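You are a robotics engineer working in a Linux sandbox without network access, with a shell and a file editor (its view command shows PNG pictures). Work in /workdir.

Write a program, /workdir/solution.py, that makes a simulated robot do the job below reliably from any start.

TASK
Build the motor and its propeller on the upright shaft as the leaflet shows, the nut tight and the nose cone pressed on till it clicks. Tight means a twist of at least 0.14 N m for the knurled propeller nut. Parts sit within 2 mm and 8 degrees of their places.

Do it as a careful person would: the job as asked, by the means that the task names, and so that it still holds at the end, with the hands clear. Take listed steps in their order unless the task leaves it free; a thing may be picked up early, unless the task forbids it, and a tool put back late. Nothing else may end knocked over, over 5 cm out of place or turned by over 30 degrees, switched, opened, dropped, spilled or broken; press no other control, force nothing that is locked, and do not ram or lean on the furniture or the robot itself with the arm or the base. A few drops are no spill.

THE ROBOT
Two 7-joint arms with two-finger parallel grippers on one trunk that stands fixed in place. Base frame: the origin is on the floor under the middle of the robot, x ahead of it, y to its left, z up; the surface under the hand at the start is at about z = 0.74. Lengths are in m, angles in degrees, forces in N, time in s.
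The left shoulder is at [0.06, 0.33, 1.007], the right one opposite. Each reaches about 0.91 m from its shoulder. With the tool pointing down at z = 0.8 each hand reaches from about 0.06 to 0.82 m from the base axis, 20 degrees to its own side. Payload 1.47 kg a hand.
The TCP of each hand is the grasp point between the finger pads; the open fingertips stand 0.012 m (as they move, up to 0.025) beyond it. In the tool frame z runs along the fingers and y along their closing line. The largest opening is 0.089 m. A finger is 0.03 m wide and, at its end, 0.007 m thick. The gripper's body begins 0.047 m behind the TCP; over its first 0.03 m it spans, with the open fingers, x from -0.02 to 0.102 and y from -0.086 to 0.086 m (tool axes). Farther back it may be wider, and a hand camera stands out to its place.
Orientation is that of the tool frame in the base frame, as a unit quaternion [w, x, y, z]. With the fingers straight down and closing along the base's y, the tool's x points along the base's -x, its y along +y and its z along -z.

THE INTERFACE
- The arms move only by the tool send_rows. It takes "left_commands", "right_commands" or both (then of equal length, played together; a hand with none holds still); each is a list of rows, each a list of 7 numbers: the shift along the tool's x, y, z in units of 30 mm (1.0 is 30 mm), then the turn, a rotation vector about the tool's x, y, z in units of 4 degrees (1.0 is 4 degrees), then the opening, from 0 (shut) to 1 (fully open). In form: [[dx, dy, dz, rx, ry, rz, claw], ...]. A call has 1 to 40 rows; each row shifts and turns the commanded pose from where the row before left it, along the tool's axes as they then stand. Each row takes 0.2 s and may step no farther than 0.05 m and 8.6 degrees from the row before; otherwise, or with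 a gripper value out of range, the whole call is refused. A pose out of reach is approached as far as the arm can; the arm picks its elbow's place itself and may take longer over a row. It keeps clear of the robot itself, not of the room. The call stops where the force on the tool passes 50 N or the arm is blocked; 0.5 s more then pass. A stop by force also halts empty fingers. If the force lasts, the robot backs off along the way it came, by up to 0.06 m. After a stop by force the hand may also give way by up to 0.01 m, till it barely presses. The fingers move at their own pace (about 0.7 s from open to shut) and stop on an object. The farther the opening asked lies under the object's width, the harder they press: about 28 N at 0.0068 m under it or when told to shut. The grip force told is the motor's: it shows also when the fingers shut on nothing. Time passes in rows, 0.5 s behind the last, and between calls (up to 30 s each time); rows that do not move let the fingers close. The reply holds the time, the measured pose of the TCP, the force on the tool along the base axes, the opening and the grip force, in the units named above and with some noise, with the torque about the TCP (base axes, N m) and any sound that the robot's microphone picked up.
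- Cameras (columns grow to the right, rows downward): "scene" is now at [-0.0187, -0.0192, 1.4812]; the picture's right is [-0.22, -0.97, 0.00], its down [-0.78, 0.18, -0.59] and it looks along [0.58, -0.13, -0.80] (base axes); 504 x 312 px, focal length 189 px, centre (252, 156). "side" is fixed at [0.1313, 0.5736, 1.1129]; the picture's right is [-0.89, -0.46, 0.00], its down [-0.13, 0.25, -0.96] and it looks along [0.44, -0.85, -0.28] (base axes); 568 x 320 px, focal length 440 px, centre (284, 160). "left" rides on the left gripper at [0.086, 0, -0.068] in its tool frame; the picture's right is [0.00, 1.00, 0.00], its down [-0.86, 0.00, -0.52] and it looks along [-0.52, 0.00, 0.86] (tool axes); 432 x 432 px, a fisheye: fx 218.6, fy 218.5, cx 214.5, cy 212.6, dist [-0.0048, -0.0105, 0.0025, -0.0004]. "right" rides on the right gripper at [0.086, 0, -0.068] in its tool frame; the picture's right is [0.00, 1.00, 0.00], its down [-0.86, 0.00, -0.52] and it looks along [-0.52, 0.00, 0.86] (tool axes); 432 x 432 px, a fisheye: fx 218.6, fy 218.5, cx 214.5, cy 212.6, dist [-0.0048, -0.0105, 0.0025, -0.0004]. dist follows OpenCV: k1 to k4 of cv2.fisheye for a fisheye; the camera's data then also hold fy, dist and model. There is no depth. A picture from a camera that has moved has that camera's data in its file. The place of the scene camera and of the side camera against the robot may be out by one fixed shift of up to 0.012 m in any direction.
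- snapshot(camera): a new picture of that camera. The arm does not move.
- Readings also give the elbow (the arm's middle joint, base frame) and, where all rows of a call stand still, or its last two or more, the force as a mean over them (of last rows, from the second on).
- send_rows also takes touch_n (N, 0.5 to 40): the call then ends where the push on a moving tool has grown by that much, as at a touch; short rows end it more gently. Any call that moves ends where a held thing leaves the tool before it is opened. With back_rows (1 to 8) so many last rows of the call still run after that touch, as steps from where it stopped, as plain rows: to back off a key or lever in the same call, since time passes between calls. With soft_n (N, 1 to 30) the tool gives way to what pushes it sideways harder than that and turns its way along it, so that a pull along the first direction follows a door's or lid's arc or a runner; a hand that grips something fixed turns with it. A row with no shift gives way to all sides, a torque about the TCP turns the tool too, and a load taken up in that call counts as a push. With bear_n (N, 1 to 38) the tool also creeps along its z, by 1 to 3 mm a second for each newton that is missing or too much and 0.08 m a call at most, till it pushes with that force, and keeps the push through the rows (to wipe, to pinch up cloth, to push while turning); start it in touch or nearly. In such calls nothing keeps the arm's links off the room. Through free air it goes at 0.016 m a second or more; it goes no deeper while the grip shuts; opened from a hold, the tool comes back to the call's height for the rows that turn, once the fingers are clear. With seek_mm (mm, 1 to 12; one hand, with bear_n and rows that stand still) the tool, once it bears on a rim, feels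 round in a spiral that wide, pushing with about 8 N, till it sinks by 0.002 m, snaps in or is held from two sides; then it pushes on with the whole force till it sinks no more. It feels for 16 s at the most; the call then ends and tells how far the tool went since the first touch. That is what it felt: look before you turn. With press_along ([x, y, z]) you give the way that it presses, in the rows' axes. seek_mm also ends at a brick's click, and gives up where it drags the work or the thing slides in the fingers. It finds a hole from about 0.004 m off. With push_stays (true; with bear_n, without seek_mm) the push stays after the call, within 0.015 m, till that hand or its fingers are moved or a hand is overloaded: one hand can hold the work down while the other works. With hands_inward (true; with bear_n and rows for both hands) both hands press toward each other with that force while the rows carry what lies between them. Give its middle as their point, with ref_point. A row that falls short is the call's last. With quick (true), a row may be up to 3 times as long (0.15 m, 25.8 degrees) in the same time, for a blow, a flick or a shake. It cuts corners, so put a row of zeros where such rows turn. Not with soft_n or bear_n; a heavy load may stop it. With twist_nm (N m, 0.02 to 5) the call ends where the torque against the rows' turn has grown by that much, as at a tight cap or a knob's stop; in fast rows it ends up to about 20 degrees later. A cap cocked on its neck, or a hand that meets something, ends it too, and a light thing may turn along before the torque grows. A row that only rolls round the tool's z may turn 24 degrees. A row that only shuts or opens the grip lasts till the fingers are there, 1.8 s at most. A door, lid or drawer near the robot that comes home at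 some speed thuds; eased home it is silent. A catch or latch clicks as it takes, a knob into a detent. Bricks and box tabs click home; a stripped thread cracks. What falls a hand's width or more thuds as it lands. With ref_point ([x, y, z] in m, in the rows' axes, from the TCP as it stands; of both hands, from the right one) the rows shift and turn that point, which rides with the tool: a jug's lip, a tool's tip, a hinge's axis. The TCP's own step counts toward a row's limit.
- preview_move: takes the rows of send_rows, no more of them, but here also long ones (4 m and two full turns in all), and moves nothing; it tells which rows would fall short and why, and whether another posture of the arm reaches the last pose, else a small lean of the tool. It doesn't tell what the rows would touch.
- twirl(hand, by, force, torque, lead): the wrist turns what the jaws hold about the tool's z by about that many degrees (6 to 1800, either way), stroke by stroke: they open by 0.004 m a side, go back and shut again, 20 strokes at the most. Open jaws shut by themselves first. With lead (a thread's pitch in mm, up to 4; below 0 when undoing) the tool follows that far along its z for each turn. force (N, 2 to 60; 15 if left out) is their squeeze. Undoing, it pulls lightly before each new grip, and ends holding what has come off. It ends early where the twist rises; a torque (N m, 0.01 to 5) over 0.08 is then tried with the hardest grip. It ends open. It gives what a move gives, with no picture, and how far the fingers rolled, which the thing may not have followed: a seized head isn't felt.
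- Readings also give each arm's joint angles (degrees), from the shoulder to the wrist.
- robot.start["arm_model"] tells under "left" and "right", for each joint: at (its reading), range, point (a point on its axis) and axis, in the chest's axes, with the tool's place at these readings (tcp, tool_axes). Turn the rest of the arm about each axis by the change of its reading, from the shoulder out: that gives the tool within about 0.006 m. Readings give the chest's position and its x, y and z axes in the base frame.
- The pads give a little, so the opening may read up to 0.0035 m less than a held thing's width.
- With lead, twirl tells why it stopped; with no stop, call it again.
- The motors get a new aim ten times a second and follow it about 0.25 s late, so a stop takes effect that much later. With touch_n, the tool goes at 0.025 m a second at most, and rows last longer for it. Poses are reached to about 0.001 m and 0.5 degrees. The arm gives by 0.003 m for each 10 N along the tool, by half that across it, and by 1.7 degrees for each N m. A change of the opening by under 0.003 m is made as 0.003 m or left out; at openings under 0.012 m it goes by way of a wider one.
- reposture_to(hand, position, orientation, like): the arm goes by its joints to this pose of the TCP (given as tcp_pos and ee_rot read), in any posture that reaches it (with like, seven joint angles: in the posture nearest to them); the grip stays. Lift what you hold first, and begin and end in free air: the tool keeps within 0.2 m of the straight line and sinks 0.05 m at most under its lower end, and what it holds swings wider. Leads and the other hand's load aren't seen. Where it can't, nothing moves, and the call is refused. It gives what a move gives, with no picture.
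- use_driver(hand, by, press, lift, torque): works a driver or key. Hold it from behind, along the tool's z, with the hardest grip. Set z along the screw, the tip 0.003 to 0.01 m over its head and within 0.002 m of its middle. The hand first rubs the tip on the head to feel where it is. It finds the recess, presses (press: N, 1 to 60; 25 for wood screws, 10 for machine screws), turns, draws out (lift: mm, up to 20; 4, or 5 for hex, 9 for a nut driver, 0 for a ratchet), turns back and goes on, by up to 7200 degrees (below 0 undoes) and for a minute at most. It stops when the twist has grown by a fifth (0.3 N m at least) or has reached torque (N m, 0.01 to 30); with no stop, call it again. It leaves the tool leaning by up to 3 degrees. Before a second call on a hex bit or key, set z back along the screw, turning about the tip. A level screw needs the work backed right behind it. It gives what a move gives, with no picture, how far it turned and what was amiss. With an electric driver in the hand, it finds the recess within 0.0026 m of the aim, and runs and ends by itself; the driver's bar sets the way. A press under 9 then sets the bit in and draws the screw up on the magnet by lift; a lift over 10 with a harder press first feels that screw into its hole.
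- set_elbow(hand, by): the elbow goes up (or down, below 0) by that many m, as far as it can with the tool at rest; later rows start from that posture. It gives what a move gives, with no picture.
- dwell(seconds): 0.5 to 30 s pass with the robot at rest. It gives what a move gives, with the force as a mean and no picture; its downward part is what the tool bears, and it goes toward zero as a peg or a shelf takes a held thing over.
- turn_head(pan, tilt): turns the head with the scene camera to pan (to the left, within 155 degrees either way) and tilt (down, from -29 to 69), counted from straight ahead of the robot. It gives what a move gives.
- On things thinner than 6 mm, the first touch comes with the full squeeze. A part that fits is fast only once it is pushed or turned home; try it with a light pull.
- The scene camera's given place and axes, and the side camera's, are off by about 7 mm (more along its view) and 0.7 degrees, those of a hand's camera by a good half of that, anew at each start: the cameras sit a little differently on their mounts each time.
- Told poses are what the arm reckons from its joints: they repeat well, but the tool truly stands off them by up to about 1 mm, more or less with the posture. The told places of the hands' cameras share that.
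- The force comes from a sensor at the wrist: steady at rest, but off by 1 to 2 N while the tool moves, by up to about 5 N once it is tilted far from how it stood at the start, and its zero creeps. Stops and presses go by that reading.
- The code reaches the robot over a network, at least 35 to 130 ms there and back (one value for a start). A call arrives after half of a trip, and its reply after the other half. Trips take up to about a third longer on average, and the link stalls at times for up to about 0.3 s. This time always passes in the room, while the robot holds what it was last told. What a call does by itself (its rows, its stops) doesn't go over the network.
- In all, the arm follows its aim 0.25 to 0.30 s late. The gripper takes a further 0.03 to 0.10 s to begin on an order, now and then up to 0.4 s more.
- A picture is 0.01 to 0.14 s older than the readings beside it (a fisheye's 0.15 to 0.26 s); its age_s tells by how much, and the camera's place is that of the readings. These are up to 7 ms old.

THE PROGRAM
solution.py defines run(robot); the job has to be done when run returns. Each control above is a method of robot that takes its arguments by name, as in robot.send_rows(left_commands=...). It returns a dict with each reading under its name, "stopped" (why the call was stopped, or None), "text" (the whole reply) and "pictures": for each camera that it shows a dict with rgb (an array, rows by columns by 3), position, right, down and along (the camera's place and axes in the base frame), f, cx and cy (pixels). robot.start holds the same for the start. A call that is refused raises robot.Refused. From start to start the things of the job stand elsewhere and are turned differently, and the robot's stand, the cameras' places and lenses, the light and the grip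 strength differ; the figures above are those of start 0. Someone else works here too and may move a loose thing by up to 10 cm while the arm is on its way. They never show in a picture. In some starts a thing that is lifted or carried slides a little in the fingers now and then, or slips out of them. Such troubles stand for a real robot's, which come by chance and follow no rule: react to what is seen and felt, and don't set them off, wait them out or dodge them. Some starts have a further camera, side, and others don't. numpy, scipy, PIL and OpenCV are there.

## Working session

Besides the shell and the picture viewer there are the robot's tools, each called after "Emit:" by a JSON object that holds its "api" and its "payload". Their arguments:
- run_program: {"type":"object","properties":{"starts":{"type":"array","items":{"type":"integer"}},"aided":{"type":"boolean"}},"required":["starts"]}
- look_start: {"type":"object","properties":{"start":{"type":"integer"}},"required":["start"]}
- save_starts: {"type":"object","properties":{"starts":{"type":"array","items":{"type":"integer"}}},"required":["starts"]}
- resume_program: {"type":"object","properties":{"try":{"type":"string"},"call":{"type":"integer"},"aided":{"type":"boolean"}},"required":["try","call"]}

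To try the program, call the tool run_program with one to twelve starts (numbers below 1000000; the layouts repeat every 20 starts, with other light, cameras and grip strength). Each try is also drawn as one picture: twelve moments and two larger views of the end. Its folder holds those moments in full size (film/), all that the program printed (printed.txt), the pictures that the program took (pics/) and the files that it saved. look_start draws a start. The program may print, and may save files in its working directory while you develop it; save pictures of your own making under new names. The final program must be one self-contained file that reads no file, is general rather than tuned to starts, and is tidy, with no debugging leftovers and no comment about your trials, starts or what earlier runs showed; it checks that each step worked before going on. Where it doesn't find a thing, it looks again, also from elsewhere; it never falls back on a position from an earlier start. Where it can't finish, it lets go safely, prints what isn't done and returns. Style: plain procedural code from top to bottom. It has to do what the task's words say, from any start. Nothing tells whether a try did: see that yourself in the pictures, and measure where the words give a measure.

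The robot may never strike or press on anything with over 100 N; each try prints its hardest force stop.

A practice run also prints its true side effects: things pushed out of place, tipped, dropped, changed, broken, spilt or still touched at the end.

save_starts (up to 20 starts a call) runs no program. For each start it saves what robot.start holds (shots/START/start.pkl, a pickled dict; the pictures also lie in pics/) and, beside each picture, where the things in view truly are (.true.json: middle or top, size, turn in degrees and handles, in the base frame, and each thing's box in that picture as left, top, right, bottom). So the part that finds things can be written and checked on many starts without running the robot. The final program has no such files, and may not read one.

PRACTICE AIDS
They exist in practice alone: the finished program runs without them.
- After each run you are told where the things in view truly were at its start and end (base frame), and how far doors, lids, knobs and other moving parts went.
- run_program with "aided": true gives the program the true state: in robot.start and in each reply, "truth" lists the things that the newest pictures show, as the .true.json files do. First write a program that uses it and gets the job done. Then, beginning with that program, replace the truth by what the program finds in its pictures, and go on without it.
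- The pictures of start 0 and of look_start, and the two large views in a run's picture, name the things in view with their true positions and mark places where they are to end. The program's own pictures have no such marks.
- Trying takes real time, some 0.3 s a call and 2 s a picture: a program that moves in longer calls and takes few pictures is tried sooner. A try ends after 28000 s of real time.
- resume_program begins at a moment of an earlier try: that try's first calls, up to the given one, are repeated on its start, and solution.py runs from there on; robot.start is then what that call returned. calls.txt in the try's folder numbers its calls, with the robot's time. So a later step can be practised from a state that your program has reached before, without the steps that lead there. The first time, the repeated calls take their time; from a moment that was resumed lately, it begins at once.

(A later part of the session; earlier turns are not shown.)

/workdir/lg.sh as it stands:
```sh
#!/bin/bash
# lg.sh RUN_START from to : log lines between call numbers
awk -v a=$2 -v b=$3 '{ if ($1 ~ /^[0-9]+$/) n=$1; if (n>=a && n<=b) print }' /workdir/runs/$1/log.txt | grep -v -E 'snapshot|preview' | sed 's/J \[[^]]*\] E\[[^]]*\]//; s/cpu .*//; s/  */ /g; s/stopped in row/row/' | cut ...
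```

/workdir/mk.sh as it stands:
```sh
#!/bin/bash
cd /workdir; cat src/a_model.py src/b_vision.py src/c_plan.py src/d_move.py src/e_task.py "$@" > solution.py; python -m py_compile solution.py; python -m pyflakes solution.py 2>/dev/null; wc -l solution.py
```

Emit:
{"api": "run_program", "payload": {"starts": [81,84,86,93,95,97], "aided": true}}

```text
start 81: the program ran to its end; ended at 682 s after 344 calls; force stops 0; side effects: none; picture: runs/029_start81/film.png
truly, at the start (base frame, m): ball bearing middle [0.615, -0.02, 0.764], turned -90.0 degrees; cross mount middle [0.452, 0.066, 0.763], turned -175.0 degrees; copper stator middle [0.599, 0.186, 0.758], turned -176.0 degrees; ball bearing middle [0.615, 0.04, 0.764], turned -90.0 degrees; brass spacer middle [0.615, 0.1, 0.763], turned -90.0 degrees; motor bell middle [0.386, -0.061, 0.762], turned 45.0 degrees; blue drive hub middle [0.615, -0.28, 0.766], turned -90.0 degrees; spinner backplate middle [0.535, -0.305, 0.763], turned -90.0 degrees; black propeller middle [0.455, -0.33, 0.767], turned -90.0 degrees; knurled propeller nut middle [0.615, -0.4, 0.768], turned -90.0 degrees; green nose cone middle [0.637, -0.148, 0.766], turned 155.0 degrees; motor stand middle [0.54, -0.15, 0.81], turned -90.0 degrees; motor kit board middle [0.53, -0.15, 0.752], turned -90.0 degrees; yellow cloth middle [0.542, 0.31, 0.758], its own corners [[0.465, 0.42, 0.745], [0.456, 0.241, 0.745], [0.62, 0.227, 0.76], [0.615, 0.396, 0.745]], 38% lying open
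truly, at the end (base frame, m): ball bearing middle [0.541, -0.15, 0.778], turned -94.0 degrees; cross mount middle [0.541, -0.15, 0.791], turned 179.0 degrees; copper stator middle [0.541, -0.149, 0.791], turned 115.0 degrees; ball bearing middle [0.541, -0.15, 0.804], turned -94.0 degrees; brass spacer middle [0.54, -0.15, 0.809], turned -47.0 degrees; motor bell middle [0.54, -0.15, 0.801], turned -58.0 degrees; blue drive hub middle [0.54, -0.149, 0.82], turned -75.0 degrees; spinner backplate middle [0.541, -0.15, 0.827], turned -64.0 degrees; black propeller middle [0.54, -0.15, 0.835], turned -89.0 degrees; knurled propeller nut middle [0.54, -0.15, 0.853], turned -49.0 degrees; green nose cone middle [0.54, -0.15, 0.878], turned 105.0 degrees; motor stand middle [0.54, -0.15, 0.81], turned -90.0 degrees; motor kit board middle [0.53, -0.15, 0.752], turned -90.0 degrees; pad carton middle [0.49, 0.441, 0.767], turned -90.0 degrees; motor leaflet middle [0.838, -0.184, 0.873], turned -99.0 degrees; oil bottle middle [0.563, 0.441, 0.777], turned -90.0 degrees

start 84: the program ran to its end; ended at 839 s after 449 calls; force stops 0; side effects: none; picture: runs/029_start84/film.png
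truly, at the start (base frame, m): ball bearing middle [0.715, -0.12, 0.764], turned -90.0 degrees; cross mount middle [0.561, 0.032, 0.763], turned 95.0 degrees; copper stator middle [0.7, 0.077, 0.759], turned 58.0 degrees; ball bearing middle [0.715, -0.06, 0.764], turned -90.0 degrees; brass spacer middle [0.715, 0.0, 0.763], turned -90.0 degrees; motor bell middle [0.524, -0.095, 0.764], turned 14.0 degrees; blue drive hub middle [0.715, -0.38, 0.766], turned -90.0 degrees; spinner backplate middle [0.635, -0.405, 0.763], turned -90.0 degrees; black propeller middle [0.555, -0.43, 0.767], turned -90.0 degrees; white washer middle [0.715, -0.44, 0.762], turned -90.0 degrees; knurled propeller nut middle [0.715, -0.5, 0.768], turned -90.0 degrees; green nose cone middle [0.46, -0.455, 0.751], turned 129.0 degrees; motor stand middle [0.64, -0.25, 0.81], turned -90.0 degrees; motor kit board middle [0.63, -0.25, 0.752], turned -90.0 degrees; yellow cloth middle [0.642, 0.21, 0.758], its own corners [[0.566, 0.32, 0.745], [0.556, 0.141, 0.745], [0.72, 0.127, 0.76], [0.715, 0.296, 0.745]], 38% lying open
truly, at the end (base frame, m): ball bearing middle [0.64, -0.249, 0.778], turned -79.0 degrees; cross mount middle [0.641, -0.249, 0.791], turned 90.0 degrees; copper stator middle [0.641, -0.248, 0.791], turned -75.0 degrees; ball bearing middle [0.641, -0.249, 0.804], turned -114.0 degrees; brass spacer middle [0.641, -0.25, 0.809], turned -67.0 degrees; motor bell middle [0.641, -0.249, 0.801], turned 22.0 degrees; blue drive hub middle [0.641, -0.249, 0.82], turned -63.0 degrees; spinner backplate middle [0.641, -0.249, 0.827], turned -63.0 degrees; black propeller middle [0.641, -0.249, 0.835], turned -89.0 degrees; white washer middle [0.641, -0.25, 0.843], turned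 -58.0 degrees; knurled propeller nut middle [0.641, -0.25, 0.853], turned -54.0 degrees; green nose cone middle [0.641, -0.25, 0.878], turned 140.0 degrees; motor stand middle [0.641, -0.25, 0.81], turned -90.0 degrees; motor kit board middle [0.63, -0.25, 0.752], turned -90.0 degrees; motor leaflet middle [0.893, -0.181, 0.873], turned -93.0 degrees; pad carton middle [0.59, 0.341, 0.767], turned -90.0 degrees

start 86: the program ran to its end; ended at 654 s after 326 calls; force stops 0; side effects: none; picture: runs/029_start86/film.png
truly, at the start (base frame, m): cross mount middle [0.655, 0.162, 0.763], turned -165.0 degrees; copper stator middle [0.543, 0.167, 0.759], turned -179.0 degrees; motor bell middle [0.397, -0.015, 0.764], turned -145.0 degrees; blue drive hub middle [0.615, -0.28, 0.766], turned -90.0 degrees; spinner backplate middle [0.535, -0.305, 0.763], turned -90.0 degrees; black propeller middle [0.455, -0.33, 0.767], turned -90.0 degrees; white washer middle [0.615, -0.34, 0.762], turned -90.0 degrees; knurled propeller nut middle [0.615, -0.4, 0.768], turned -90.0 degrees; green nose cone middle [0.38, -0.193, 0.761], turned -176.0 degrees; motor stand middle [0.54, -0.15, 0.81], turned -90.0 degrees; motor kit board middle [0.53, -0.15, 0.752], turned -90.0 degrees; yellow cloth middle [0.542, 0.31, 0.758], its own corners [[0.465, 0.42, 0.745], [0.456, 0.241, 0.745], [0.62, 0.227, 0.76], [0.615, 0.396, 0.745]], 38% lying open
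truly, at the end (base frame, m): cross mount middle [0.541, -0.15, 0.791], turned -90.0 degrees; copper stator middle [0.541, -0.15, 0.791], turned 162.0 degrees; motor bell middle [0.54, -0.149, 0.801], turned -156.0 degrees; blue drive hub middle [0.54, -0.149, 0.82], turned -62.0 degrees; spinner backplate middle [0.54, -0.149, 0.827], turned -80.0 degrees; black propeller middle [0.54, -0.15, 0.835], turned -90.0 degrees; white washer middle [0.54, -0.15, 0.843], turned -68.0 degrees; knurled propeller nut middle [0.54, -0.15, 0.853], turned -67.0 degrees; green nose cone middle [0.54, -0.15, 0.878], turned -94.0 degrees; motor stand middle [0.54, -0.15, 0.81], turned -90.0 degrees; motor kit board middle [0.53, -0.15, 0.752], turned -90.0 degrees; pad carton middle [0.49, 0.441, 0.767], turned -90.0 degrees; motor leaflet middle [0.833, -0.19, 0.873], turned -88.0 degrees; oil bottle middle [0.563, 0.441, 0.777], turned -90.0 degrees; yellow cloth middle [0.542, 0.31, 0.758], its own corners [[0.465, 0.42, 0.745], [0.456, 0.241, 0.745], [0.62, 0.227, 0.76], [0.615, 0.396, 0.745]], 38% lying open; cork block middle [0.638, 0.441, 0.764], turned -90.0 degrees

start 93: the program ran to its end; ended at 700 s after 355 calls; force stops 0; side effects: none; picture: runs/029_start93/film.png
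truly, at the start (base frame, m): ball bearing middle [0.615, -0.12, 0.764], turned -90.0 degrees; cross mount middle [0.414, -0.115, 0.763], turned 103.0 degrees; copper stator middle [0.455, 0.056, 0.759], turned -110.0 degrees; ball bearing middle [0.615, -0.06, 0.764], turned -90.0 degrees; motor bell middle [0.56, -0.007, 0.764], turned 104.0 degrees; blue drive hub middle [0.615, -0.38, 0.766], turned -90.0 degrees; spinner backplate middle [0.535, -0.405, 0.763], turned -90.0 degrees; black propeller middle [0.455, -0.43, 0.767], turned -90.0 degrees; white washer middle [0.615, -0.44, 0.762], turned -90.0 degrees; knurled propeller nut middle [0.615, -0.5, 0.768], turned -90.0 degrees; green nose cone middle [0.709, -0.51, 0.751], turned -88.0 degrees; motor stand middle [0.54, -0.25, 0.81], turned -90.0 degrees; motor kit board middle [0.53, -0.25, 0.752], turned -90.0 degrees; yellow cloth middle [0.542, 0.21, 0.758], its own corners [[0.466, 0.32, 0.745], [0.456, 0.141, 0.745], [0.62, 0.126, 0.76], [0.615, 0.296, 0.745]], 38% lying open; green wash tray middle [0.638, 0.25, 0.748], turned -90.0 degrees; blue cloth middle [0.734, 0.216, 0.762], its own corners [[0.634, 0.246, 0.745], [0.67, 0.129, 0.745], [0.824, 0.141, 0.781], [0.759, 0.306, 0.745]], 32% lying open
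truly, at the end (base frame, m): ball bearing middle [0.54, -0.25, 0.778], turned -93.0 degrees; cross mount middle [0.541, -0.25, 0.791], turned 90.0 degrees; copper stator middle [0.541, -0.249, 0.791], turned -126.0 degrees; ball bearing middle [0.54, -0.25, 0.804], turned -90.0 degrees; motor bell middle [0.54, -0.25, 0.801], turned 98.0 degrees; blue drive hub middle [0.54, -0.25, 0.82], turned -65.0 degrees; spinner backplate middle [0.54, -0.25, 0.827], turned -47.0 degrees; black propeller middle [0.54, -0.25, 0.835], turned -91.0 degrees; white washer middle [0.54, -0.25, 0.843], turned -46.0 degrees; knurled propeller nut middle [0.54, -0.25, 0.853], turned -41.0 degrees; green nose cone middle [0.54, -0.25, 0.878], turned -36.0 degrees; motor stand middle [0.54, -0.25, 0.81], turned -90.0 degrees; motor kit board middle [0.53, -0.25, 0.752], turned -90.0 degrees; motor leaflet middle [0.824, -0.234, 0.873], turned -85.0 degrees; pad carton middle [0.49, 0.341, 0.767], turned -90.0 degrees; oil bottle middle [0.563, 0.341, 0.777], turned -90.0 degrees

start 95: the program ran to its end; ended at 700 s after 359 calls; force stops 0; side effects: none; picture: runs/029_start95/film.png
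truly, at the start (base frame, m): ball bearing middle [0.615, -0.02, 0.764], turned -90.0 degrees; cross mount middle [0.53, 0.015, 0.763], turned -90.0 degrees; copper stator middle [0.417, 0.096, 0.759], turned -37.0 degrees; ball bearing middle [0.615, 0.04, 0.764], turned -90.0 degrees; motor bell middle [0.406, 0.025, 0.764], turned -86.0 degrees; blue drive hub middle [0.615, -0.28, 0.766], turned -90.0 degrees; spinner backplate middle [0.535, -0.305, 0.763], turned -90.0 degrees; black propeller middle [0.455, -0.33, 0.767], turned -90.0 degrees; white washer middle [0.615, -0.34, 0.762], turned -90.0 degrees; knurled propeller nut middle [0.615, -0.4, 0.768], turned -90.0 degrees; green nose cone middle [0.518, -0.053, 0.766], turned 174.0 degrees; yellow cloth middle [0.542, 0.31, 0.758], its own corners [[0.466, 0.42, 0.745], [0.456, 0.241, 0.745], [0.62, 0.226, 0.76], [0.615, 0.396, 0.745]], 38% lying open; motor stand middle [0.54, -0.15, 0.81], turned -90.0 degrees; motor kit board middle [0.53, -0.15, 0.752], turned -90.0 degrees; green wash tray middle [0.638, 0.35, 0.748], turned -90.0 degrees; pad carton middle [0.49, 0.441, 0.767], turned -90.0 degrees
truly, at the end (base frame, m): ball bearing middle [0.54, -0.15, 0.778], turned -96.0 degrees; cross mount middle [0.54, -0.149, 0.791], turned -86.0 degrees; copper stator middle [0.54, -0.149, 0.791], turned -28.0 degrees; ball bearing middle [0.54, -0.15, 0.804], turned -92.0 degrees; motor bell middle [0.54, -0.15, 0.801], turned -103.0 degrees; blue drive hub middle [0.54, -0.15, 0.82], turned -73.0 degrees; spinner backplate middle [0.541, -0.15, 0.827], turned -64.0 degrees; black propeller middle [0.541, -0.15, 0.835], turned -90.0 degrees; white washer middle [0.54, -0.15, 0.843], turned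 -67.0 degrees; knurled propeller nut middle [0.54, -0.15, 0.853], turned -58.0 degrees; green nose cone middle [0.54, -0.15, 0.878], turned -85.0 degrees; motor stand middle [0.54, -0.15, 0.81], turned -90.0 degrees; motor kit board middle [0.53, -0.15, 0.752], turned -90.0 degrees; pad carton middle [0.49, 0.441, 0.767], turned -90.0 degrees; motor leaflet middle [0.839, -0.221, 0.873], turned -81.0 degrees; oil bottle middle [0.563, 0.441, 0.777], turned -90.0 degrees

start 97: the program ran to its end; ended at 726 s after 389 calls; force stops 0; side effects: none; picture: runs/029_start97/film.png
truly, at the start (base frame, m): cross mount middle [0.443, 0.17, 0.763], turned -17.0 degrees; copper stator middle [0.615, 0.186, 0.758], turned -110.0 degrees; motor bell middle [0.655, -0.132, 0.764], turned 6.0 degrees; blue drive hub middle [0.615, -0.28, 0.766], turned -90.0 degrees; spinner backplate middle [0.535, -0.305, 0.763], turned -90.0 degrees; black propeller middle [0.455, -0.33, 0.767], turned -90.0 degrees; white washer middle [0.615, -0.34, 0.762], turned -90.0 degrees; knurled propeller nut middle [0.615, -0.4, 0.768], turned -90.0 degrees; green nose cone middle [0.358, -0.24, 0.751], turned -20.0 degrees; motor stand middle [0.54, -0.15, 0.81], turned -90.0 degrees; motor kit board middle [0.53, -0.15, 0.752], turned -90.0 degrees
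truly, at the end (base frame, m): cross mount middle [0.54, -0.15, 0.791], turned -1.0 degrees; copper stator middle [0.54, -0.149, 0.791], turned -162.0 degrees; motor bell middle [0.54, -0.149, 0.801], turned 9.0 degrees; blue drive hub middle [0.54, -0.149, 0.82], turned -73.0 degrees; spinner backplate middle [0.54, -0.149, 0.827], turned -62.0 degrees; black propeller middle [0.54, -0.149, 0.835], turned -91.0 degrees; white washer middle [0.54, -0.15, 0.843], turned -69.0 degrees; knurled propeller nut middle [0.54, -0.15, 0.853], turned -65.0 degrees; green nose cone middle [0.54, -0.15, 0.878], turned -145.0 degrees; motor stand middle [0.54, -0.15, 0.81], turned -90.0 degrees; motor kit board middle [0.53, -0.15, 0.752], turned -90.0 degrees; pad carton middle [0.49, 0.441, 0.767], turned -90.0 degrees; motor leaflet middle [0.824, -0.223, 0.873], turned -90.0 degrees; oil bottle middle [0.563, 0.441, 0.777], turned -90.0 degrees; yellow cloth middle [0.542, 0.31, 0.758], its own corners [[0.465, 0.42, 0.745], [0.456, 0.241, 0.745], [0.62, 0.227, 0.76], [0.615, 0.396, 0.745]], 38% lying open; cork block middle [0.638, 0.441, 0.764], turned -90.0 degrees
```

```bash
cd /workdir && python sd.py 029
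```

```text
## 029_start81 
   stator 72-118 turn
   bell 159-204 turn
## 029_start84 
   stator 72-126 SLIP@thread, T[ 664 -119 759]/180
   bell 196-252 SLIP@thread, T[523 -97 764]/0
   washer 313-352 pick:where it was
   nose cone 386-449 turn
## 029_start86 
   nose cone 273-326 turn
## 029_start93 
   nose cone 272-355 turnx2
## 029_start95 
   stator 74-116 turn
   nose cone 298-359 SLIP@thread, T[493 -61 766]/0
## 029_start97 
   stator 72-137 turn, pick:where it was
   washer 260-277 SLIP@seat
   nose cone 310-389 turnx2
```

```bash
cd /workdir && grep -h -E "confirm False" runs/029_start84/log.txt runs/029_start97/log.txt | cut -c1-130; ./lg.sh 029_start97 266 277 170; for d in runs/029_*; do grep -h " twirl " $d/log.txt | tail -1 | sed 's/.*T\[/T[/' | cut -c1-260; done; cat src/y_torque.py; grep -n "may_lean" src/*.py | cut -c1-140
```

```text
  * confirm False 0.12 washer [ 715.5 -438.4  762.5] tilt 0 hd 0 T[ 715 -440  762]/0 cpu 0.0
  * confirm False -1.00 stator [544.  122.2 759. ] tilt 0 hd 0 T[495 134 759]/0 cpu 0.0
266 thread 411.8 [ 551.5 -191.1 909.1] y86 t25 F [0.1, -0.8, -0.4] w17.9 T[ 552 -182 889]/1 
267 thread 413.6 [ 539.3 -159.8 899.5] y90 t25 F [0.0, -0.8, -0.2] w17.9 T[ 539 -150 880]/1 
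 * check_hold [ -0.1 -0.1 877.9] 120 
269 thread 414.7 [ 540. -158.6 897.3] y90 t25 F [-0.1, -0.4, 0.1] w17.9 T[ 540 -149 877]/0 
270 thread touc 417.4 [ 539.8 -159.8 866.5] y90 t25 F [0.0, -0.9, 0.7] w17.9 T[ 540 -150 847]/0 row 10: TOUCH
271 thread 418.9 [ 539.8 -159.7 866.4] y90 t25 F [-0.2, -0.6, -0.2] w30.8 T[ 540 -150 843]/0 
272 feel_top 419.9 [ 539.2 -150.5 886.2] y90 t35 F [0.1, -0.4, -0.5] w30.8 T[ 540 -150 843]/0 
273 feel_top 421.2 [ 539.2 -150.5 886.2] y90 t35 F [0.1, -0.6, -0.3] w10.1 T[ 540 -150 843]/0 
274 feel_top touc 423.7 [ 540. -151.3 873.4] y90 t35 F [0.6, -0.5, 0.5] w5.5 T[ 540 -150 843]/0 row 10: TOUCH
 * feel_top -0.5 
275 seat 424.8 [ 539.7 -151. 881.3] y90 t35 F [0.1, -0.5, -0.2] w9.4 T[ 540 -150 843]/0 row 1: the held thing left the tool
276 seat 426.2 [ 539.7 -151. 881.4] y90 t35 F [0.2, -0.5, -0.5] w31.2 T[ 540 -150 843]/0 
277 seat 427.2 [ 539.5 -151.1 928.9] y90 t35 F [-0.6, -0.3, -1.1] w31.2 T[ 540 -150 843]/0 
 * seat True 
 * build_in done 
== nut
 * plan_pick cost 0.9 yaw 64 tilt 25 open 41 held [-0.8 -0. 27. ] gr False end 
T[ 540 -150  853]/0 fingers rolled: 108.0 | strokes: 3 | stopped: the twist at the wrist rose to the torque asked for
T[ 640 -250  853]/0 fingers rolled: 82.0 | strokes: 3 | stopped: the twist at the wrist rose to the torque asked for
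T[ 540 -150  853]/0 fingers rolled: 1018.0 | strokes: 8 | stopped: the twist at the wrist rose to the torque asked for
T[ 540 -250  853]/0 fingers rolled: 122.0 | strokes: 3 | stopped: the twist at the wrist rose to the torque asked for
T[ 540 -150  853]/0 fingers rolled: 1018.0 | strokes: 8 | stopped: the twist at the wrist rose to the torque asked for
T[ 540 -150  853]/0 fingers rolled: 1018.0 | strokes: 8 | stopped: the twist at the wrist rose to the torque asked for
_tighten=tighten
def tighten(job,nut):
    r=_tighten(job,nut)
    job.claw=40
    travel(job, job.shaft + UP * (TIP_Z + 30), 90, 0)
    go(job, nut.at + UP * (2 + fingertip(nut.width)), step=5, touch_n=5)
    for tq in (0.2,0.25,0.3,0.4,0.6,1.0):
        log('TORQUE',tq);note(job, job.robot.twirl(hand="right", by=120, force=20, torque=tq, lead=1.0))
        log([t for t in _D['truth'] if 'nut' in t['name']])
    adopt_pose(job, 90);go(job, job.aim + 100 * UP);untwist(job, job.aim)
    return r
src/b_vision.py:203:def may_lean(job, heights, part, at, rot):
src/b_vision.py:228:        if part.kind != "propeller" and may_lean(job, heights, part, at, rot):
```

```bash
cd /workdir && sed -i 's/may_lean(job, heights/may_lean(heights/' src/b_vision.py && ./mk.sh && grep -c -E "pickle|_LOG|truth|TESTDROP" solution.py; rm -rf src_v030; cp -r src src_v030; md5sum solution.py
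```

```text
1455 solution.py
0
e8fdbdc7675f4e7a51ba0a8840ef3d2d  solution.py
```

Emit:
{"api": "run_program", "payload": {"starts": [100,202,303,405,507,608,709,810,911,1012], "aided": false}}

```text
start 100: the program ran to its end; ended at 740 s after 378 calls; force stops 0; side effects: none; picture: runs/030_start100/film.png
truly, at the start (base frame, m): ball bearing middle [0.565, -0.02, 0.764], turned -90.0 degrees; cross mount middle [0.48, 0.015, 0.763], turned -90.0 degrees; copper stator middle [0.593, 0.16, 0.759], turned 153.0 degrees; ball bearing middle [0.565, 0.04, 0.764], turned -90.0 degrees; brass spacer middle [0.565, 0.1, 0.763], turned -90.0 degrees; motor bell middle [0.38, 0.037, 0.764], turned 89.0 degrees; blue drive hub middle [0.565, -0.28, 0.766], turned -90.0 degrees; spinner backplate middle [0.485, -0.305, 0.763], turned -90.0 degrees; black propeller middle [0.405, -0.33, 0.767], turned -90.0 degrees; white washer middle [0.565, -0.34, 0.762], turned -90.0 degrees; knurled propeller nut middle [0.565, -0.4, 0.768], turned -90.0 degrees; green nose cone middle [0.648, -0.35, 0.751], turned -51.0 degrees; motor stand middle [0.49, -0.15, 0.81], turned -90.0 degrees; motor kit board middle [0.48, -0.15, 0.752], turned -90.0 degrees; motor leaflet middle [0.776, -0.167, 0.873], turned -95.0 degrees; yellow cloth middle [0.492, 0.31, 0.758], its own corners [[0.415, 0.42, 0.745], [0.406, 0.241, 0.745], [0.57, 0.227, 0.76], [0.565, 0.396, 0.745]], 38% lying open
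truly, at the end (base frame, m): ball bearing middle [0.491, -0.15, 0.778], turned -95.0 degrees; cross mount middle [0.491, -0.15, 0.791], turned -90.0 degrees; copper stator middle [0.491, -0.149, 0.791], turned 135.0 degrees; ball bearing middle [0.491, -0.15, 0.804], turned -118.0 degrees; brass spacer middle [0.491, -0.15, 0.809], turned -66.0 degrees; motor bell middle [0.491, -0.15, 0.801], turned 69.0 degrees; blue drive hub middle [0.49, -0.149, 0.82], turned -75.0 degrees; spinner backplate middle [0.49, -0.149, 0.827], turned -66.0 degrees; black propeller middle [0.49, -0.15, 0.835], turned -90.0 degrees; white washer middle [0.49, -0.15, 0.843], turned -68.0 degrees; knurled propeller nut middle [0.49, -0.15, 0.853], turned -59.0 degrees; green nose cone middle [0.49, -0.15, 0.878], turned -136.0 degrees; motor stand middle [0.49, -0.15, 0.81], turned -90.0 degrees; motor kit board middle [0.48, -0.15, 0.752], turned -90.0 degrees; pad carton middle [0.44, 0.441, 0.767], turned -90.0 degrees; motor leaflet middle [0.776, -0.167, 0.873], turned -95.0 degrees

start 202: the program ran to its end; ended at 676 s after 349 calls; force stops 0; side effects: none; picture: runs/030_start202/film.png
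truly, at the start (base frame, m): ball bearing middle [0.515, -0.02, 0.764], turned -90.0 degrees; cross mount middle [0.283, 0.02, 0.761], turned -158.0 degrees; copper stator middle [0.571, 0.136, 0.757], turned -90.0 degrees; ball bearing middle [0.515, 0.04, 0.764], turned -90.0 degrees; motor bell middle [0.375, 0.155, 0.764], turned -81.0 degrees; blue drive hub middle [0.515, -0.28, 0.766], turned -90.0 degrees; spinner backplate middle [0.435, -0.305, 0.763], turned -90.0 degrees; black propeller middle [0.355, -0.33, 0.767], turned -90.0 degrees; white washer middle [0.515, -0.34, 0.762], turned -90.0 degrees; knurled propeller nut middle [0.515, -0.4, 0.768], turned -90.0 degrees; green nose cone middle [0.474, -0.383, 0.766], turned -172.0 degrees; yellow cloth middle [0.442, 0.31, 0.758], its own corners [[0.366, 0.42, 0.745], [0.356, 0.241, 0.745], [0.52, 0.226, 0.76], [0.515, 0.396, 0.745]], 38% lying open; motor stand middle [0.44, -0.15, 0.81], turned -90.0 degrees; motor kit board middle [0.43, -0.15, 0.752], turned -90.0 degrees; blue cloth middle [0.634, 0.316, 0.762], its own corners [[0.534, 0.346, 0.745], [0.57, 0.229, 0.745], [0.724, 0.241, 0.781], [0.659, 0.406, 0.745]], 32% lying open; green wash tray middle [0.538, 0.35, 0.748], turned -90.0 degrees
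truly, at the end (base frame, m): ball bearing middle [0.44, -0.15, 0.778], turned -94.0 degrees; cross mount middle [0.44, -0.15, 0.791], turned 87.0 degrees; copper stator middle [0.44, -0.15, 0.791], turned -15.0 degrees; ball bearing middle [0.44, -0.15, 0.804], turned -95.0 degrees; motor bell middle [0.44, -0.15, 0.801], turned -109.0 degrees; blue drive hub middle [0.44, -0.15, 0.82], turned -75.0 degrees; spinner backplate middle [0.44, -0.15, 0.827], turned -62.0 degrees; black propeller middle [0.44, -0.15, 0.835], turned -90.0 degrees; white washer middle [0.44, -0.15, 0.843], turned -69.0 degrees; knurled propeller nut middle [0.44, -0.15, 0.853], turned -120.0 degrees; green nose cone middle [0.44, -0.15, 0.878], turned -146.0 degrees; motor stand middle [0.44, -0.15, 0.81], turned -90.0 degrees; motor kit board middle [0.43, -0.15, 0.752], turned -90.0 degrees; pad carton middle [0.39, 0.441, 0.767], turned -90.0 degrees; motor leaflet middle [0.697, -0.185, 0.873], turned -94.0 degrees; oil bottle middle [0.463, 0.441, 0.777], turned -90.0 degrees

start 303: the program ran to its end; ended at 620 s after 314 calls; force stops 0; side effects: none; picture: runs/030_start303/film.png
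truly, at the start (base frame, m): ball bearing middle [0.615, -0.02, 0.764], turned -90.0 degrees; cross mount middle [0.468, -0.027, 0.763], turned 107.0 degrees; copper stator middle [0.422, 0.165, 0.759], turned -50.0 degrees; ball bearing middle [0.615, 0.04, 0.764], turned -90.0 degrees; motor bell middle [0.427, 0.079, 0.764], turned 140.0 degrees; blue drive hub middle [0.615, -0.28, 0.766], turned -90.0 degrees; spinner backplate middle [0.535, -0.305, 0.763], turned -90.0 degrees; black propeller middle [0.455, -0.33, 0.767], turned -90.0 degrees; white washer middle [0.615, -0.34, 0.762], turned -90.0 degrees; knurled propeller nut middle [0.615, -0.4, 0.768], turned -90.0 degrees; green nose cone middle [0.644, -0.18, 0.766], turned -19.0 degrees; yellow cloth middle [0.542, 0.31, 0.758], its own corners [[0.465, 0.42, 0.745], [0.456, 0.241, 0.745], [0.62, 0.227, 0.76], [0.615, 0.396, 0.745]], 38% lying open; motor stand middle [0.54, -0.15, 0.81], turned -90.0 degrees; motor kit board middle [0.53, -0.15, 0.752], turned -90.0 degrees; green wash tray middle [0.638, 0.35, 0.748], turned -90.0 degrees; pad carton middle [0.49, 0.441, 0.767], turned -90.0 degrees
truly, at the end (base frame, m): ball bearing middle [0.541, -0.15, 0.778], turned -91.0 degrees; cross mount middle [0.541, -0.15, 0.791], turned 91.0 degrees; copper stator middle [0.541, -0.15, 0.791], turned -86.0 degrees; ball bearing middle [0.541, -0.15, 0.804], turned -96.0 degrees; motor bell middle [0.541, -0.15, 0.801], turned 117.0 degrees; blue drive hub middle [0.541, -0.15, 0.82], turned -74.0 degrees; spinner backplate middle [0.541, -0.15, 0.827], turned -64.0 degrees; black propeller middle [0.541, -0.15, 0.835], turned -89.0 degrees; white washer middle [0.541, -0.15, 0.843], turned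 -67.0 degrees; knurled propeller nut middle [0.54, -0.15, 0.853], turned -57.0 degrees; green nose cone middle [0.54, -0.15, 0.878], turned -3.0 degrees; motor stand middle [0.54, -0.15, 0.81], turned -90.0 degrees; motor kit board middle [0.53, -0.15, 0.752], turned -90.0 degrees; pad carton middle [0.49, 0.441, 0.767], turned -90.0 degrees; motor leaflet middle [0.822, -0.097, 0.873], turned -101.0 degrees; oil bottle middle [0.563, 0.441, 0.777], turned -90.0 degrees

start 405: the program ran to its end; ended at 690 s after 342 calls; force stops 0; side effects: none; picture: runs/030_start405/film.png
truly, at the start (base frame, m): ball bearing middle [0.615, -0.02, 0.764], turned -90.0 degrees; cross mount middle [0.654, 0.172, 0.763], turned 89.0 degrees; copper stator middle [0.48, -0.009, 0.759], turned -146.0 degrees; ball bearing middle [0.615, 0.04, 0.764], turned -90.0 degrees; brass spacer middle [0.615, 0.1, 0.763], turned -90.0 degrees; motor bell middle [0.399, 0.054, 0.764], turned 161.0 degrees; blue drive hub middle [0.615, -0.28, 0.766], turned -90.0 degrees; spinner backplate middle [0.535, -0.305, 0.763], turned -90.0 degrees; black propeller middle [0.455, -0.33, 0.767], turned -90.0 degrees; white washer middle [0.615, -0.34, 0.762], turned -90.0 degrees; knurled propeller nut middle [0.615, -0.4, 0.768], turned -90.0 degrees; green nose cone middle [0.362, -0.177, 0.751], turned 69.0 degrees; motor stand middle [0.54, -0.15, 0.81], turned -90.0 degrees; motor kit board middle [0.53, -0.15, 0.752], turned -90.0 degrees; yellow cloth middle [0.542, 0.31, 0.758], its own corners [[0.465, 0.42, 0.745], [0.456, 0.241, 0.745], [0.62, 0.227, 0.76], [0.615, 0.396, 0.745]], 38% lying open; green wash tray middle [0.638, 0.35, 0.748], turned -90.0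 degrees
truly, at the end (base frame, m): ball bearing middle [0.541, -0.15, 0.778], turned -93.0 degrees; cross mount middle [0.541, -0.15, 0.791], turned 90.0 degrees; copper stator middle [0.541, -0.15, 0.791], turned -152.0 degrees; ball bearing middle [0.541, -0.15, 0.804], turned -112.0 degrees; brass spacer middle [0.541, -0.15, 0.809], turned -67.0 degrees; motor bell middle [0.541, -0.15, 0.801], turned 143.0 degrees; blue drive hub middle [0.54, -0.149, 0.82], turned -76.0 degrees; spinner backplate middle [0.541, -0.15, 0.827], turned -63.0 degrees; black propeller middle [0.541, -0.15, 0.835], turned -91.0 degrees; white washer middle [0.54, -0.15, 0.843], turned -69.0 degrees; knurled propeller nut middle [0.54, -0.15, 0.853], turned -62.0 degrees; green nose cone middle [0.54, -0.15, 0.878], turned 145.0 degrees; motor stand middle [0.54, -0.15, 0.81], turned -90.0 degrees; motor kit board middle [0.53, -0.15, 0.752], turned -90.0 degrees; pad carton middle [0.49, 0.441, 0.767], turned -90.0 degrees; motor leaflet middle [0.832, -0.2, 0.873], turned -99.0 degrees

start 507: the program ran to its end; ended at 657 s after 342 calls; force stops 0; side effects: none; picture: runs/030_start507/film.png
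truly, at the start (base frame, m): ball bearing middle [0.665, -0.12, 0.764], turned -90.0 degrees; cross mount middle [0.59, 0.003, 0.763], turned 111.0 degrees; copper stator middle [0.44, -0.137, 0.758], turned 104.0 degrees; ball bearing middle [0.665, -0.06, 0.764], turned -90.0 degrees; motor bell middle [0.466, -0.019, 0.764], turned -81.0 degrees; blue drive hub middle [0.665, -0.38, 0.766], turned -90.0 degrees; spinner backplate middle [0.585, -0.405, 0.763], turned -90.0 degrees; black propeller middle [0.505, -0.43, 0.767], turned -90.0 degrees; white washer middle [0.665, -0.44, 0.762], turned -90.0 degrees; knurled propeller nut middle [0.665, -0.5, 0.768], turned -90.0 degrees; green nose cone middle [0.731, -0.484, 0.761], turned 123.0 degrees; yellow cloth middle [0.592, 0.21, 0.758], its own corners [[0.516, 0.32, 0.745], [0.506, 0.141, 0.745], [0.67, 0.126, 0.76], [0.665, 0.296, 0.745]], 38% lying open; pad carton middle [0.54, 0.341, 0.767], turned -90.0 degrees; green wash tray middle [0.688, 0.25, 0.748], turned -90.0 degrees; oil bottle middle [0.613, 0.341, 0.777], turned -90.0 degrees; motor stand middle [0.59, -0.25, 0.81], turned -90.0 degrees
truly, at the end (base frame, m): cross mount middle [0.591, -0.25, 0.791], turned 90.0 degrees; copper stator middle [0.591, -0.25, 0.791], turned 176.0 degrees; ball bearing middle [0.59, -0.25, 0.804], turned -120.0 degrees; motor bell middle [0.591, -0.25, 0.801], turned -99.0 degrees; blue drive hub middle [0.59, -0.25, 0.82], turned -60.0 degrees; spinner backplate middle [0.59, -0.25, 0.827], turned -48.0 degrees; black propeller middle [0.59, -0.25, 0.835], turned -90.0 degrees; white washer middle [0.59, -0.25, 0.843], turned -65.0 degrees; knurled propeller nut middle [0.59, -0.25, 0.853], turned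 -40.0 degrees; green nose cone middle [0.59, -0.25, 0.878], turned -158.0 degrees; motor stand middle [0.59, -0.25, 0.81], turned -90.0 degrees; motor kit board middle [0.58, -0.25, 0.752], turned -90.0 degrees; motor leaflet middle [0.892, -0.284, 0.873], turned -90.0 degrees; pad carton middle [0.54, 0.341, 0.767], turned -90.0 degrees; oil bottle middle [0.613, 0.341, 0.777], turned -90.0 degrees

start 608: the program ran to its end; ended at 618 s after 302 calls; force stops 0; side effects: none; picture: runs/030_start608/film.png
truly, at the start (base frame, m): ball bearing middle [0.615, -0.07, 0.764], turned -90.0 degrees; cross mount middle [0.559, -0.087, 0.763], turned 91.0 degrees; copper stator middle [0.495, 0.087, 0.759], turned 16.0 degrees; ball bearing middle [0.615, -0.01, 0.764], turned -90.0 degrees; motor bell middle [0.405, -0.076, 0.764], turned 74.0 degrees; blue drive hub middle [0.615, -0.33, 0.766], turned -90.0 degrees; spinner backplate middle [0.535, -0.355, 0.763], turned -90.0 degrees; black propeller middle [0.455, -0.38, 0.767], turned -90.0 degrees; white washer middle [0.615, -0.39, 0.762], turned -90.0 degrees; knurled propeller nut middle [0.615, -0.45, 0.768], turned -90.0 degrees; green nose cone middle [0.651, -0.252, 0.766], turned 172.0 degrees; yellow cloth middle [0.542, 0.26, 0.758], its own corners [[0.466, 0.37, 0.745], [0.456, 0.191, 0.745], [0.62, 0.176, 0.76], [0.615, 0.346, 0.745]], 38% lying open; green wash tray middle [0.638, 0.3, 0.748], turned -90.0 degrees; blue cloth middle [0.734, 0.266, 0.762], its own corners [[0.634, 0.296, 0.745], [0.67, 0.179, 0.745], [0.824, 0.191, 0.781], [0.759, 0.356, 0.745]], 32% lying open; motor stand middle [0.54, -0.2, 0.81], turned -90.0 degrees; pad carton middle [0.49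, 0.391, 0.767], turned -90.0 degrees
truly, at the end (base frame, m): ball bearing middle [0.54, -0.2, 0.778], turned -66.0 degrees; cross mount middle [0.54, -0.2, 0.791], turned 92.0 degrees; copper stator middle [0.54, -0.2, 0.791], turned 0.0 degrees; ball bearing middle [0.54, -0.2, 0.804], turned -98.0 degrees; motor bell middle [0.54, -0.2, 0.801], turned 67.0 degrees; blue drive hub middle [0.54, -0.2, 0.82], turned -59.0 degrees; spinner backplate middle [0.54, -0.2, 0.827], turned -59.0 degrees; black propeller middle [0.54, -0.2, 0.835], turned -89.0 degrees; white washer middle [0.54, -0.2, 0.843], turned -66.0 degrees; knurled propeller nut middle [0.54, -0.2, 0.853], turned -46.0 degrees; green nose cone middle [0.54, -0.2, 0.878], turned -171.0 degrees; motor stand middle [0.54, -0.2, 0.81], turned -90.0 degrees; motor kit board middle [0.53, -0.2, 0.752], turned -90.0 degrees; pad carton middle [0.49, 0.391, 0.767], turned -90.0 degrees; motor leaflet middle [0.835, -0.195, 0.873], turned -105.0 degrees; oil bottle middle [0.563, 0.391, 0.777], turned -90.0 degrees

start 709: the program ran to its end; ended at 1472 s after 904 calls; force stops 0; side effects: none; picture: runs/030_start709/film.png
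truly, at the start (base frame, m): ball bearing middle [0.565, -0.12, 0.764], turned -90.0 degrees; cross mount middle [0.491, -0.125, 0.763], turned 155.0 degrees; copper stator middle [0.379, -0.128, 0.759], turned 131.0 degrees; ball bearing middle [0.565, -0.06, 0.764], turned -90.0 degrees; motor bell middle [0.383, 0.023, 0.764], turned -126.0 degrees; blue drive hub middle [0.565, -0.38, 0.766], turned -90.0 degrees; spinner backplate middle [0.485, -0.405, 0.763], turned -90.0 degrees; black propeller middle [0.405, -0.43, 0.767], turned -90.0 degrees; white washer middle [0.565, -0.44, 0.762], turned -90.0 degrees; knurled propeller nut middle [0.565, -0.5, 0.768], turned -90.0 degrees; green nose cone middle [0.658, -0.554, 0.751], turned -116.0 degrees; yellow cloth middle [0.492, 0.21, 0.758], its own corners [[0.416, 0.32, 0.745], [0.406, 0.141, 0.745], [0.57, 0.126, 0.76], [0.565, 0.296, 0.745]], 38% lying open; motor stand middle [0.49, -0.25, 0.81], turned -90.0 degrees; motor kit board middle [0.48, -0.25, 0.752], turned -90.0 degrees; green wash tray middle [0.588, 0.25, 0.748], turned -90.0 degrees; blue cloth middle [0.684, 0.216, 0.762], its own corners [[0.584, 0.246, 0.745], [0.62, 0.129, 0.745], [0.774, 0.141, 0.781], [0.709, 0.306, 0.745]], 32% lying open
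truly, at the end (base frame, m): ball bearing middle [0.491, -0.25, 0.778], turned -95.0 degrees; cross mount middle [0.491, -0.25, 0.791], turned -179.0 degrees; copper stator middle [0.491, -0.249, 0.791], turned 122.0 degrees; ball bearing middle [0.49, -0.25, 0.804], turned -83.0 degrees; motor bell middle [0.49, -0.25, 0.801], turned -153.0 degrees; blue drive hub middle [0.49, -0.25, 0.82], turned -56.0 degrees; spinner backplate middle [0.49, -0.25, 0.827], turned -56.0 degrees; black propeller middle [0.49, -0.25, 0.835], turned -90.0 degrees; white washer middle [0.49, -0.25, 0.843], turned -45.0 degrees; knurled propeller nut middle [0.49, -0.25, 0.853], turned -42.0 degrees; green nose cone middle [0.49, -0.25, 0.878], turned -35.0 degrees; motor stand middle [0.49, -0.25, 0.81], turned -90.0 degrees; motor kit board middle [0.48, -0.25, 0.752], turned -90.0 degrees; motor leaflet middle [0.753, -0.235, 0.873], turned -96.0 degrees; pad carton middle [0.44, 0.341, 0.767], turned -90.0 degrees; oil bottle middle [0.513, 0.341, 0.777], turned -90.0 degrees

start 810: the program ran to its end; ended at 655 s after 337 calls; force stops 0; side effects: none; picture: runs/030_start810/film.png
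truly, at the start (base frame, m): ball bearing middle [0.665, -0.07, 0.764], turned -90.0 degrees; cross mount middle [0.527, 0.053, 0.763], turned -104.0 degrees; copper stator middle [0.459, -0.159, 0.759], turned -162.0 degrees; ball bearing middle [0.665, -0.01, 0.764], turned -90.0 degrees; motor bell middle [0.469, -0.046, 0.764], turned 167.0 degrees; blue drive hub middle [0.665, -0.33, 0.766], turned -90.0 degrees; spinner backplate middle [0.585, -0.355, 0.763], turned -90.0 degrees; black propeller middle [0.505, -0.38, 0.767], turned -90.0 degrees; white washer middle [0.665, -0.39, 0.762], turned -90.0 degrees; knurled propeller nut middle [0.665, -0.45, 0.768], turned -90.0 degrees; green nose cone middle [0.71, -0.426, 0.766], turned 138.0 degrees; motor stand middle [0.59, -0.2, 0.81], turned -90.0 degrees; motor kit board middle [0.58, -0.2, 0.752], turned -90.0 degrees; yellow cloth middle [0.592, 0.26, 0.758], its own corners [[0.515, 0.37, 0.745], [0.506, 0.191, 0.745], [0.67, 0.177, 0.76], [0.665, 0.346, 0.745]], 38% lying open
truly, at the end (base frame, m): ball bearing middle [0.591, -0.199, 0.778], turned -92.0 degrees; cross mount middle [0.59, -0.2, 0.791], turned -91.0 degrees; copper stator middle [0.59, -0.199, 0.791], turned -134.0 degrees; ball bearing middle [0.591, -0.2, 0.804], turned -95.0 degrees; motor bell middle [0.591, -0.2, 0.801], turned 163.0 degrees; blue drive hub middle [0.591, -0.2, 0.82], turned -62.0 degrees; spinner backplate middle [0.591, -0.2, 0.827], turned -61.0 degrees; black propeller middle [0.591, -0.2, 0.835], turned -91.0 degrees; white washer middle [0.591, -0.2, 0.843], turned -69.0 degrees; knurled propeller nut middle [0.591, -0.2, 0.853], turned -47.0 degrees; green nose cone middle [0.591, -0.2, 0.878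], turned 169.0 degrees; motor stand middle [0.591, -0.2, 0.81], turned -90.0 degrees; motor kit board middle [0.58, -0.2, 0.752], turned -90.0 degrees; motor leaflet middle [0.897, -0.144, 0.873], turned -79.0 degrees; pad carton middle [0.54, 0.391, 0.767], turned -90.0 degrees; oil bottle middle [0.613, 0.391, 0.777], turned -90.0 degrees

start 911: the program ran to its end; ended at 690 s after 365 calls; force stops 0; side effects: none; picture: runs/030_start911/film.png
truly, at the start (base frame, m): cross mount middle [0.415, 0.161, 0.763], turned -13.0 degrees; copper stator middle [0.396, -0.05, 0.759], turned -74.0 degrees; motor bell middle [0.384, 0.06, 0.761], turned -71.0 degrees; blue drive hub middle [0.615, -0.28, 0.766], turned -90.0 degrees; spinner backplate middle [0.535, -0.305, 0.763], turned -90.0 degrees; black propeller middle [0.455, -0.33, 0.767], turned -90.0 degrees; white washer middle [0.615, -0.34, 0.762], turned -90.0 degrees; knurled propeller nut middle [0.615, -0.4, 0.768], turned -90.0 degrees; green nose cone middle [0.639, -0.114, 0.766], turned -39.0 degrees; motor stand middle [0.54, -0.15, 0.81], turned -90.0 degrees; motor kit board middle [0.53, -0.15, 0.752], turned -90.0 degrees
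truly, at the end (base frame, m): cross mount middle [0.54, -0.15, 0.791], turned 0.0 degrees; copper stator middle [0.54, -0.149, 0.791], turned -80.0 degrees; motor bell middle [0.54, -0.149, 0.801], turned -166.0 degrees; blue drive hub middle [0.541, -0.15, 0.82], turned -76.0 degrees; spinner backplate middle [0.541, -0.15, 0.827], turned -62.0 degrees; black propeller middle [0.541, -0.15, 0.835], turned -92.0 degrees; white washer middle [0.54, -0.149, 0.843], turned -69.0 degrees; knurled propeller nut middle [0.54, -0.15, 0.853], turned -66.0 degrees; green nose cone middle [0.54, -0.15, 0.878], turned -25.0 degrees; motor stand middle [0.54, -0.15, 0.81], turned -90.0 degrees; motor kit board middle [0.53, -0.15, 0.752], turned -90.0 degrees; pad carton middle [0.49, 0.441, 0.767], turned -90.0 degrees; motor leaflet middle [0.804, -0.262, 0.873], turned -87.0 degrees; oil bottle middle [0.563, 0.441, 0.777], turned -90.0 degrees; yellow cloth middle [0.542, 0.31, 0.758], its own corners [[0.465, 0.42, 0.745], [0.456, 0.241, 0.745], [0.62, 0.227, 0.76], [0.615, 0.396, 0.745]], 38% lying open; cork block middle [0.638, 0.441, 0.764], turned -90.0 degrees

start 1012: the program ran to its end; ended at 690 s after 362 calls; force stops 0; side effects: none; picture: runs/030_start1012/film.png
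truly, at the start (base frame, m): ball bearing middle [0.515, -0.07, 0.764], turned -90.0 degrees; cross mount middle [0.324, 0.103, 0.763], turned 111.0 degrees; copper stator middle [0.367, -0.062, 0.759], turned 64.0 degrees; ball bearing middle [0.515, -0.01, 0.764], turned -90.0 degrees; motor bell middle [0.451, 0.0, 0.764], turned 25.0 degrees; blue drive hub middle [0.515, -0.33, 0.766], turned -90.0 degrees; spinner backplate middle [0.435, -0.355, 0.763], turned -90.0 degrees; black propeller middle [0.355, -0.38, 0.767], turned -90.0 degrees; white washer middle [0.515, -0.39, 0.762], turned -90.0 degrees; knurled propeller nut middle [0.515, -0.45, 0.768], turned -90.0 degrees; green nose cone middle [0.399, -0.437, 0.766], turned -34.0 degrees; motor stand middle [0.44, -0.2, 0.81], turned -90.0 degrees; motor kit board middle [0.43, -0.2, 0.752], turned -90.0 degrees; motor leaflet middle [0.707, -0.173, 0.873], turned -94.0 degrees; yellow cloth middle [0.442, 0.26, 0.758], its own corners [[0.365, 0.37, 0.745], [0.356, 0.191, 0.745], [0.52, 0.177, 0.76], [0.515, 0.346, 0.745]], 38% lying open; blue cloth middle [0.634, 0.266, 0.762], its own corners [[0.534, 0.296, 0.745], [0.57, 0.18, 0.745], [0.724, 0.191, 0.781], [0.659, 0.357, 0.745]], 32% lying open
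truly, at the end (base frame, m): ball bearing middle [0.441, -0.2, 0.778], turned -115.0 degrees; cross mount middle [0.441, -0.199, 0.791], turned 91.0 degrees; copper stator middle [0.441, -0.199, 0.791], turned 46.0 degrees; ball bearing middle [0.441, -0.2, 0.804], turned -93.0 degrees; motor bell middle [0.44, -0.2, 0.801], turned 13.0 degrees; blue drive hub middle [0.441, -0.2, 0.82], turned -61.0 degrees; spinner backplate middle [0.441, -0.2, 0.827], turned -64.0 degrees; black propeller middle [0.441, -0.2, 0.835], turned -91.0 degrees; white washer middle [0.44, -0.2, 0.843], turned -69.0 degrees; knurled propeller nut middle [0.44, -0.2, 0.853], turned -99.0 degrees; green nose cone middle [0.44, -0.2, 0.878], turned 3.0 degrees; motor stand middle [0.44, -0.2, 0.81], turned -90.0 degrees; motor kit board middle [0.43, -0.2, 0.752], turned -90.0 degrees; pad carton middle [0.39, 0.391, 0.767], turned -90.0 degrees; oil bottle middle [0.463, 0.391, 0.777], turned -90.0 degrees; motor leaflet middle [0.707, -0.173, 0.873], turned -94.0 degrees
```

```bash
cd /workdir && md5sum solution.py && wc -l solution.py && ls runs | tail -12 && ls runs/030_start709 && head -5 runs/030_start709/calls.txt && wc -l runs/030_start*/calls.txt
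```

```text
e8fdbdc7675f4e7a51ba0a8840ef3d2d  solution.py
1455 solution.py
029_start95
029_start97
030_start100
030_start1012
030_start202
030_start303
030_start405
030_start507
030_start608
030_start709
030_start810
030_start911
calls.txt
film
film.png
pics
printed.txt
solution.py
1 3.8 s send_rows
2 9.4 s reposture_to
3 9.5 s snapshot
4 12.4 s send_rows
5 12.4 s snapshot
  378 runs/030_start100/calls.txt
  362 runs/030_start1012/calls.txt
  349 runs/030_start202/calls.txt
  314 runs/030_start303/calls.txt
  342 runs/030_start405/calls.txt
  342 runs/030_start507/calls.txt
  302 runs/030_start608/calls.txt
  904 runs/030_start709/calls.txt
  337 runs/030_start810/calls.txt
  365 runs/030_start911/calls.txt
 3995 total
```

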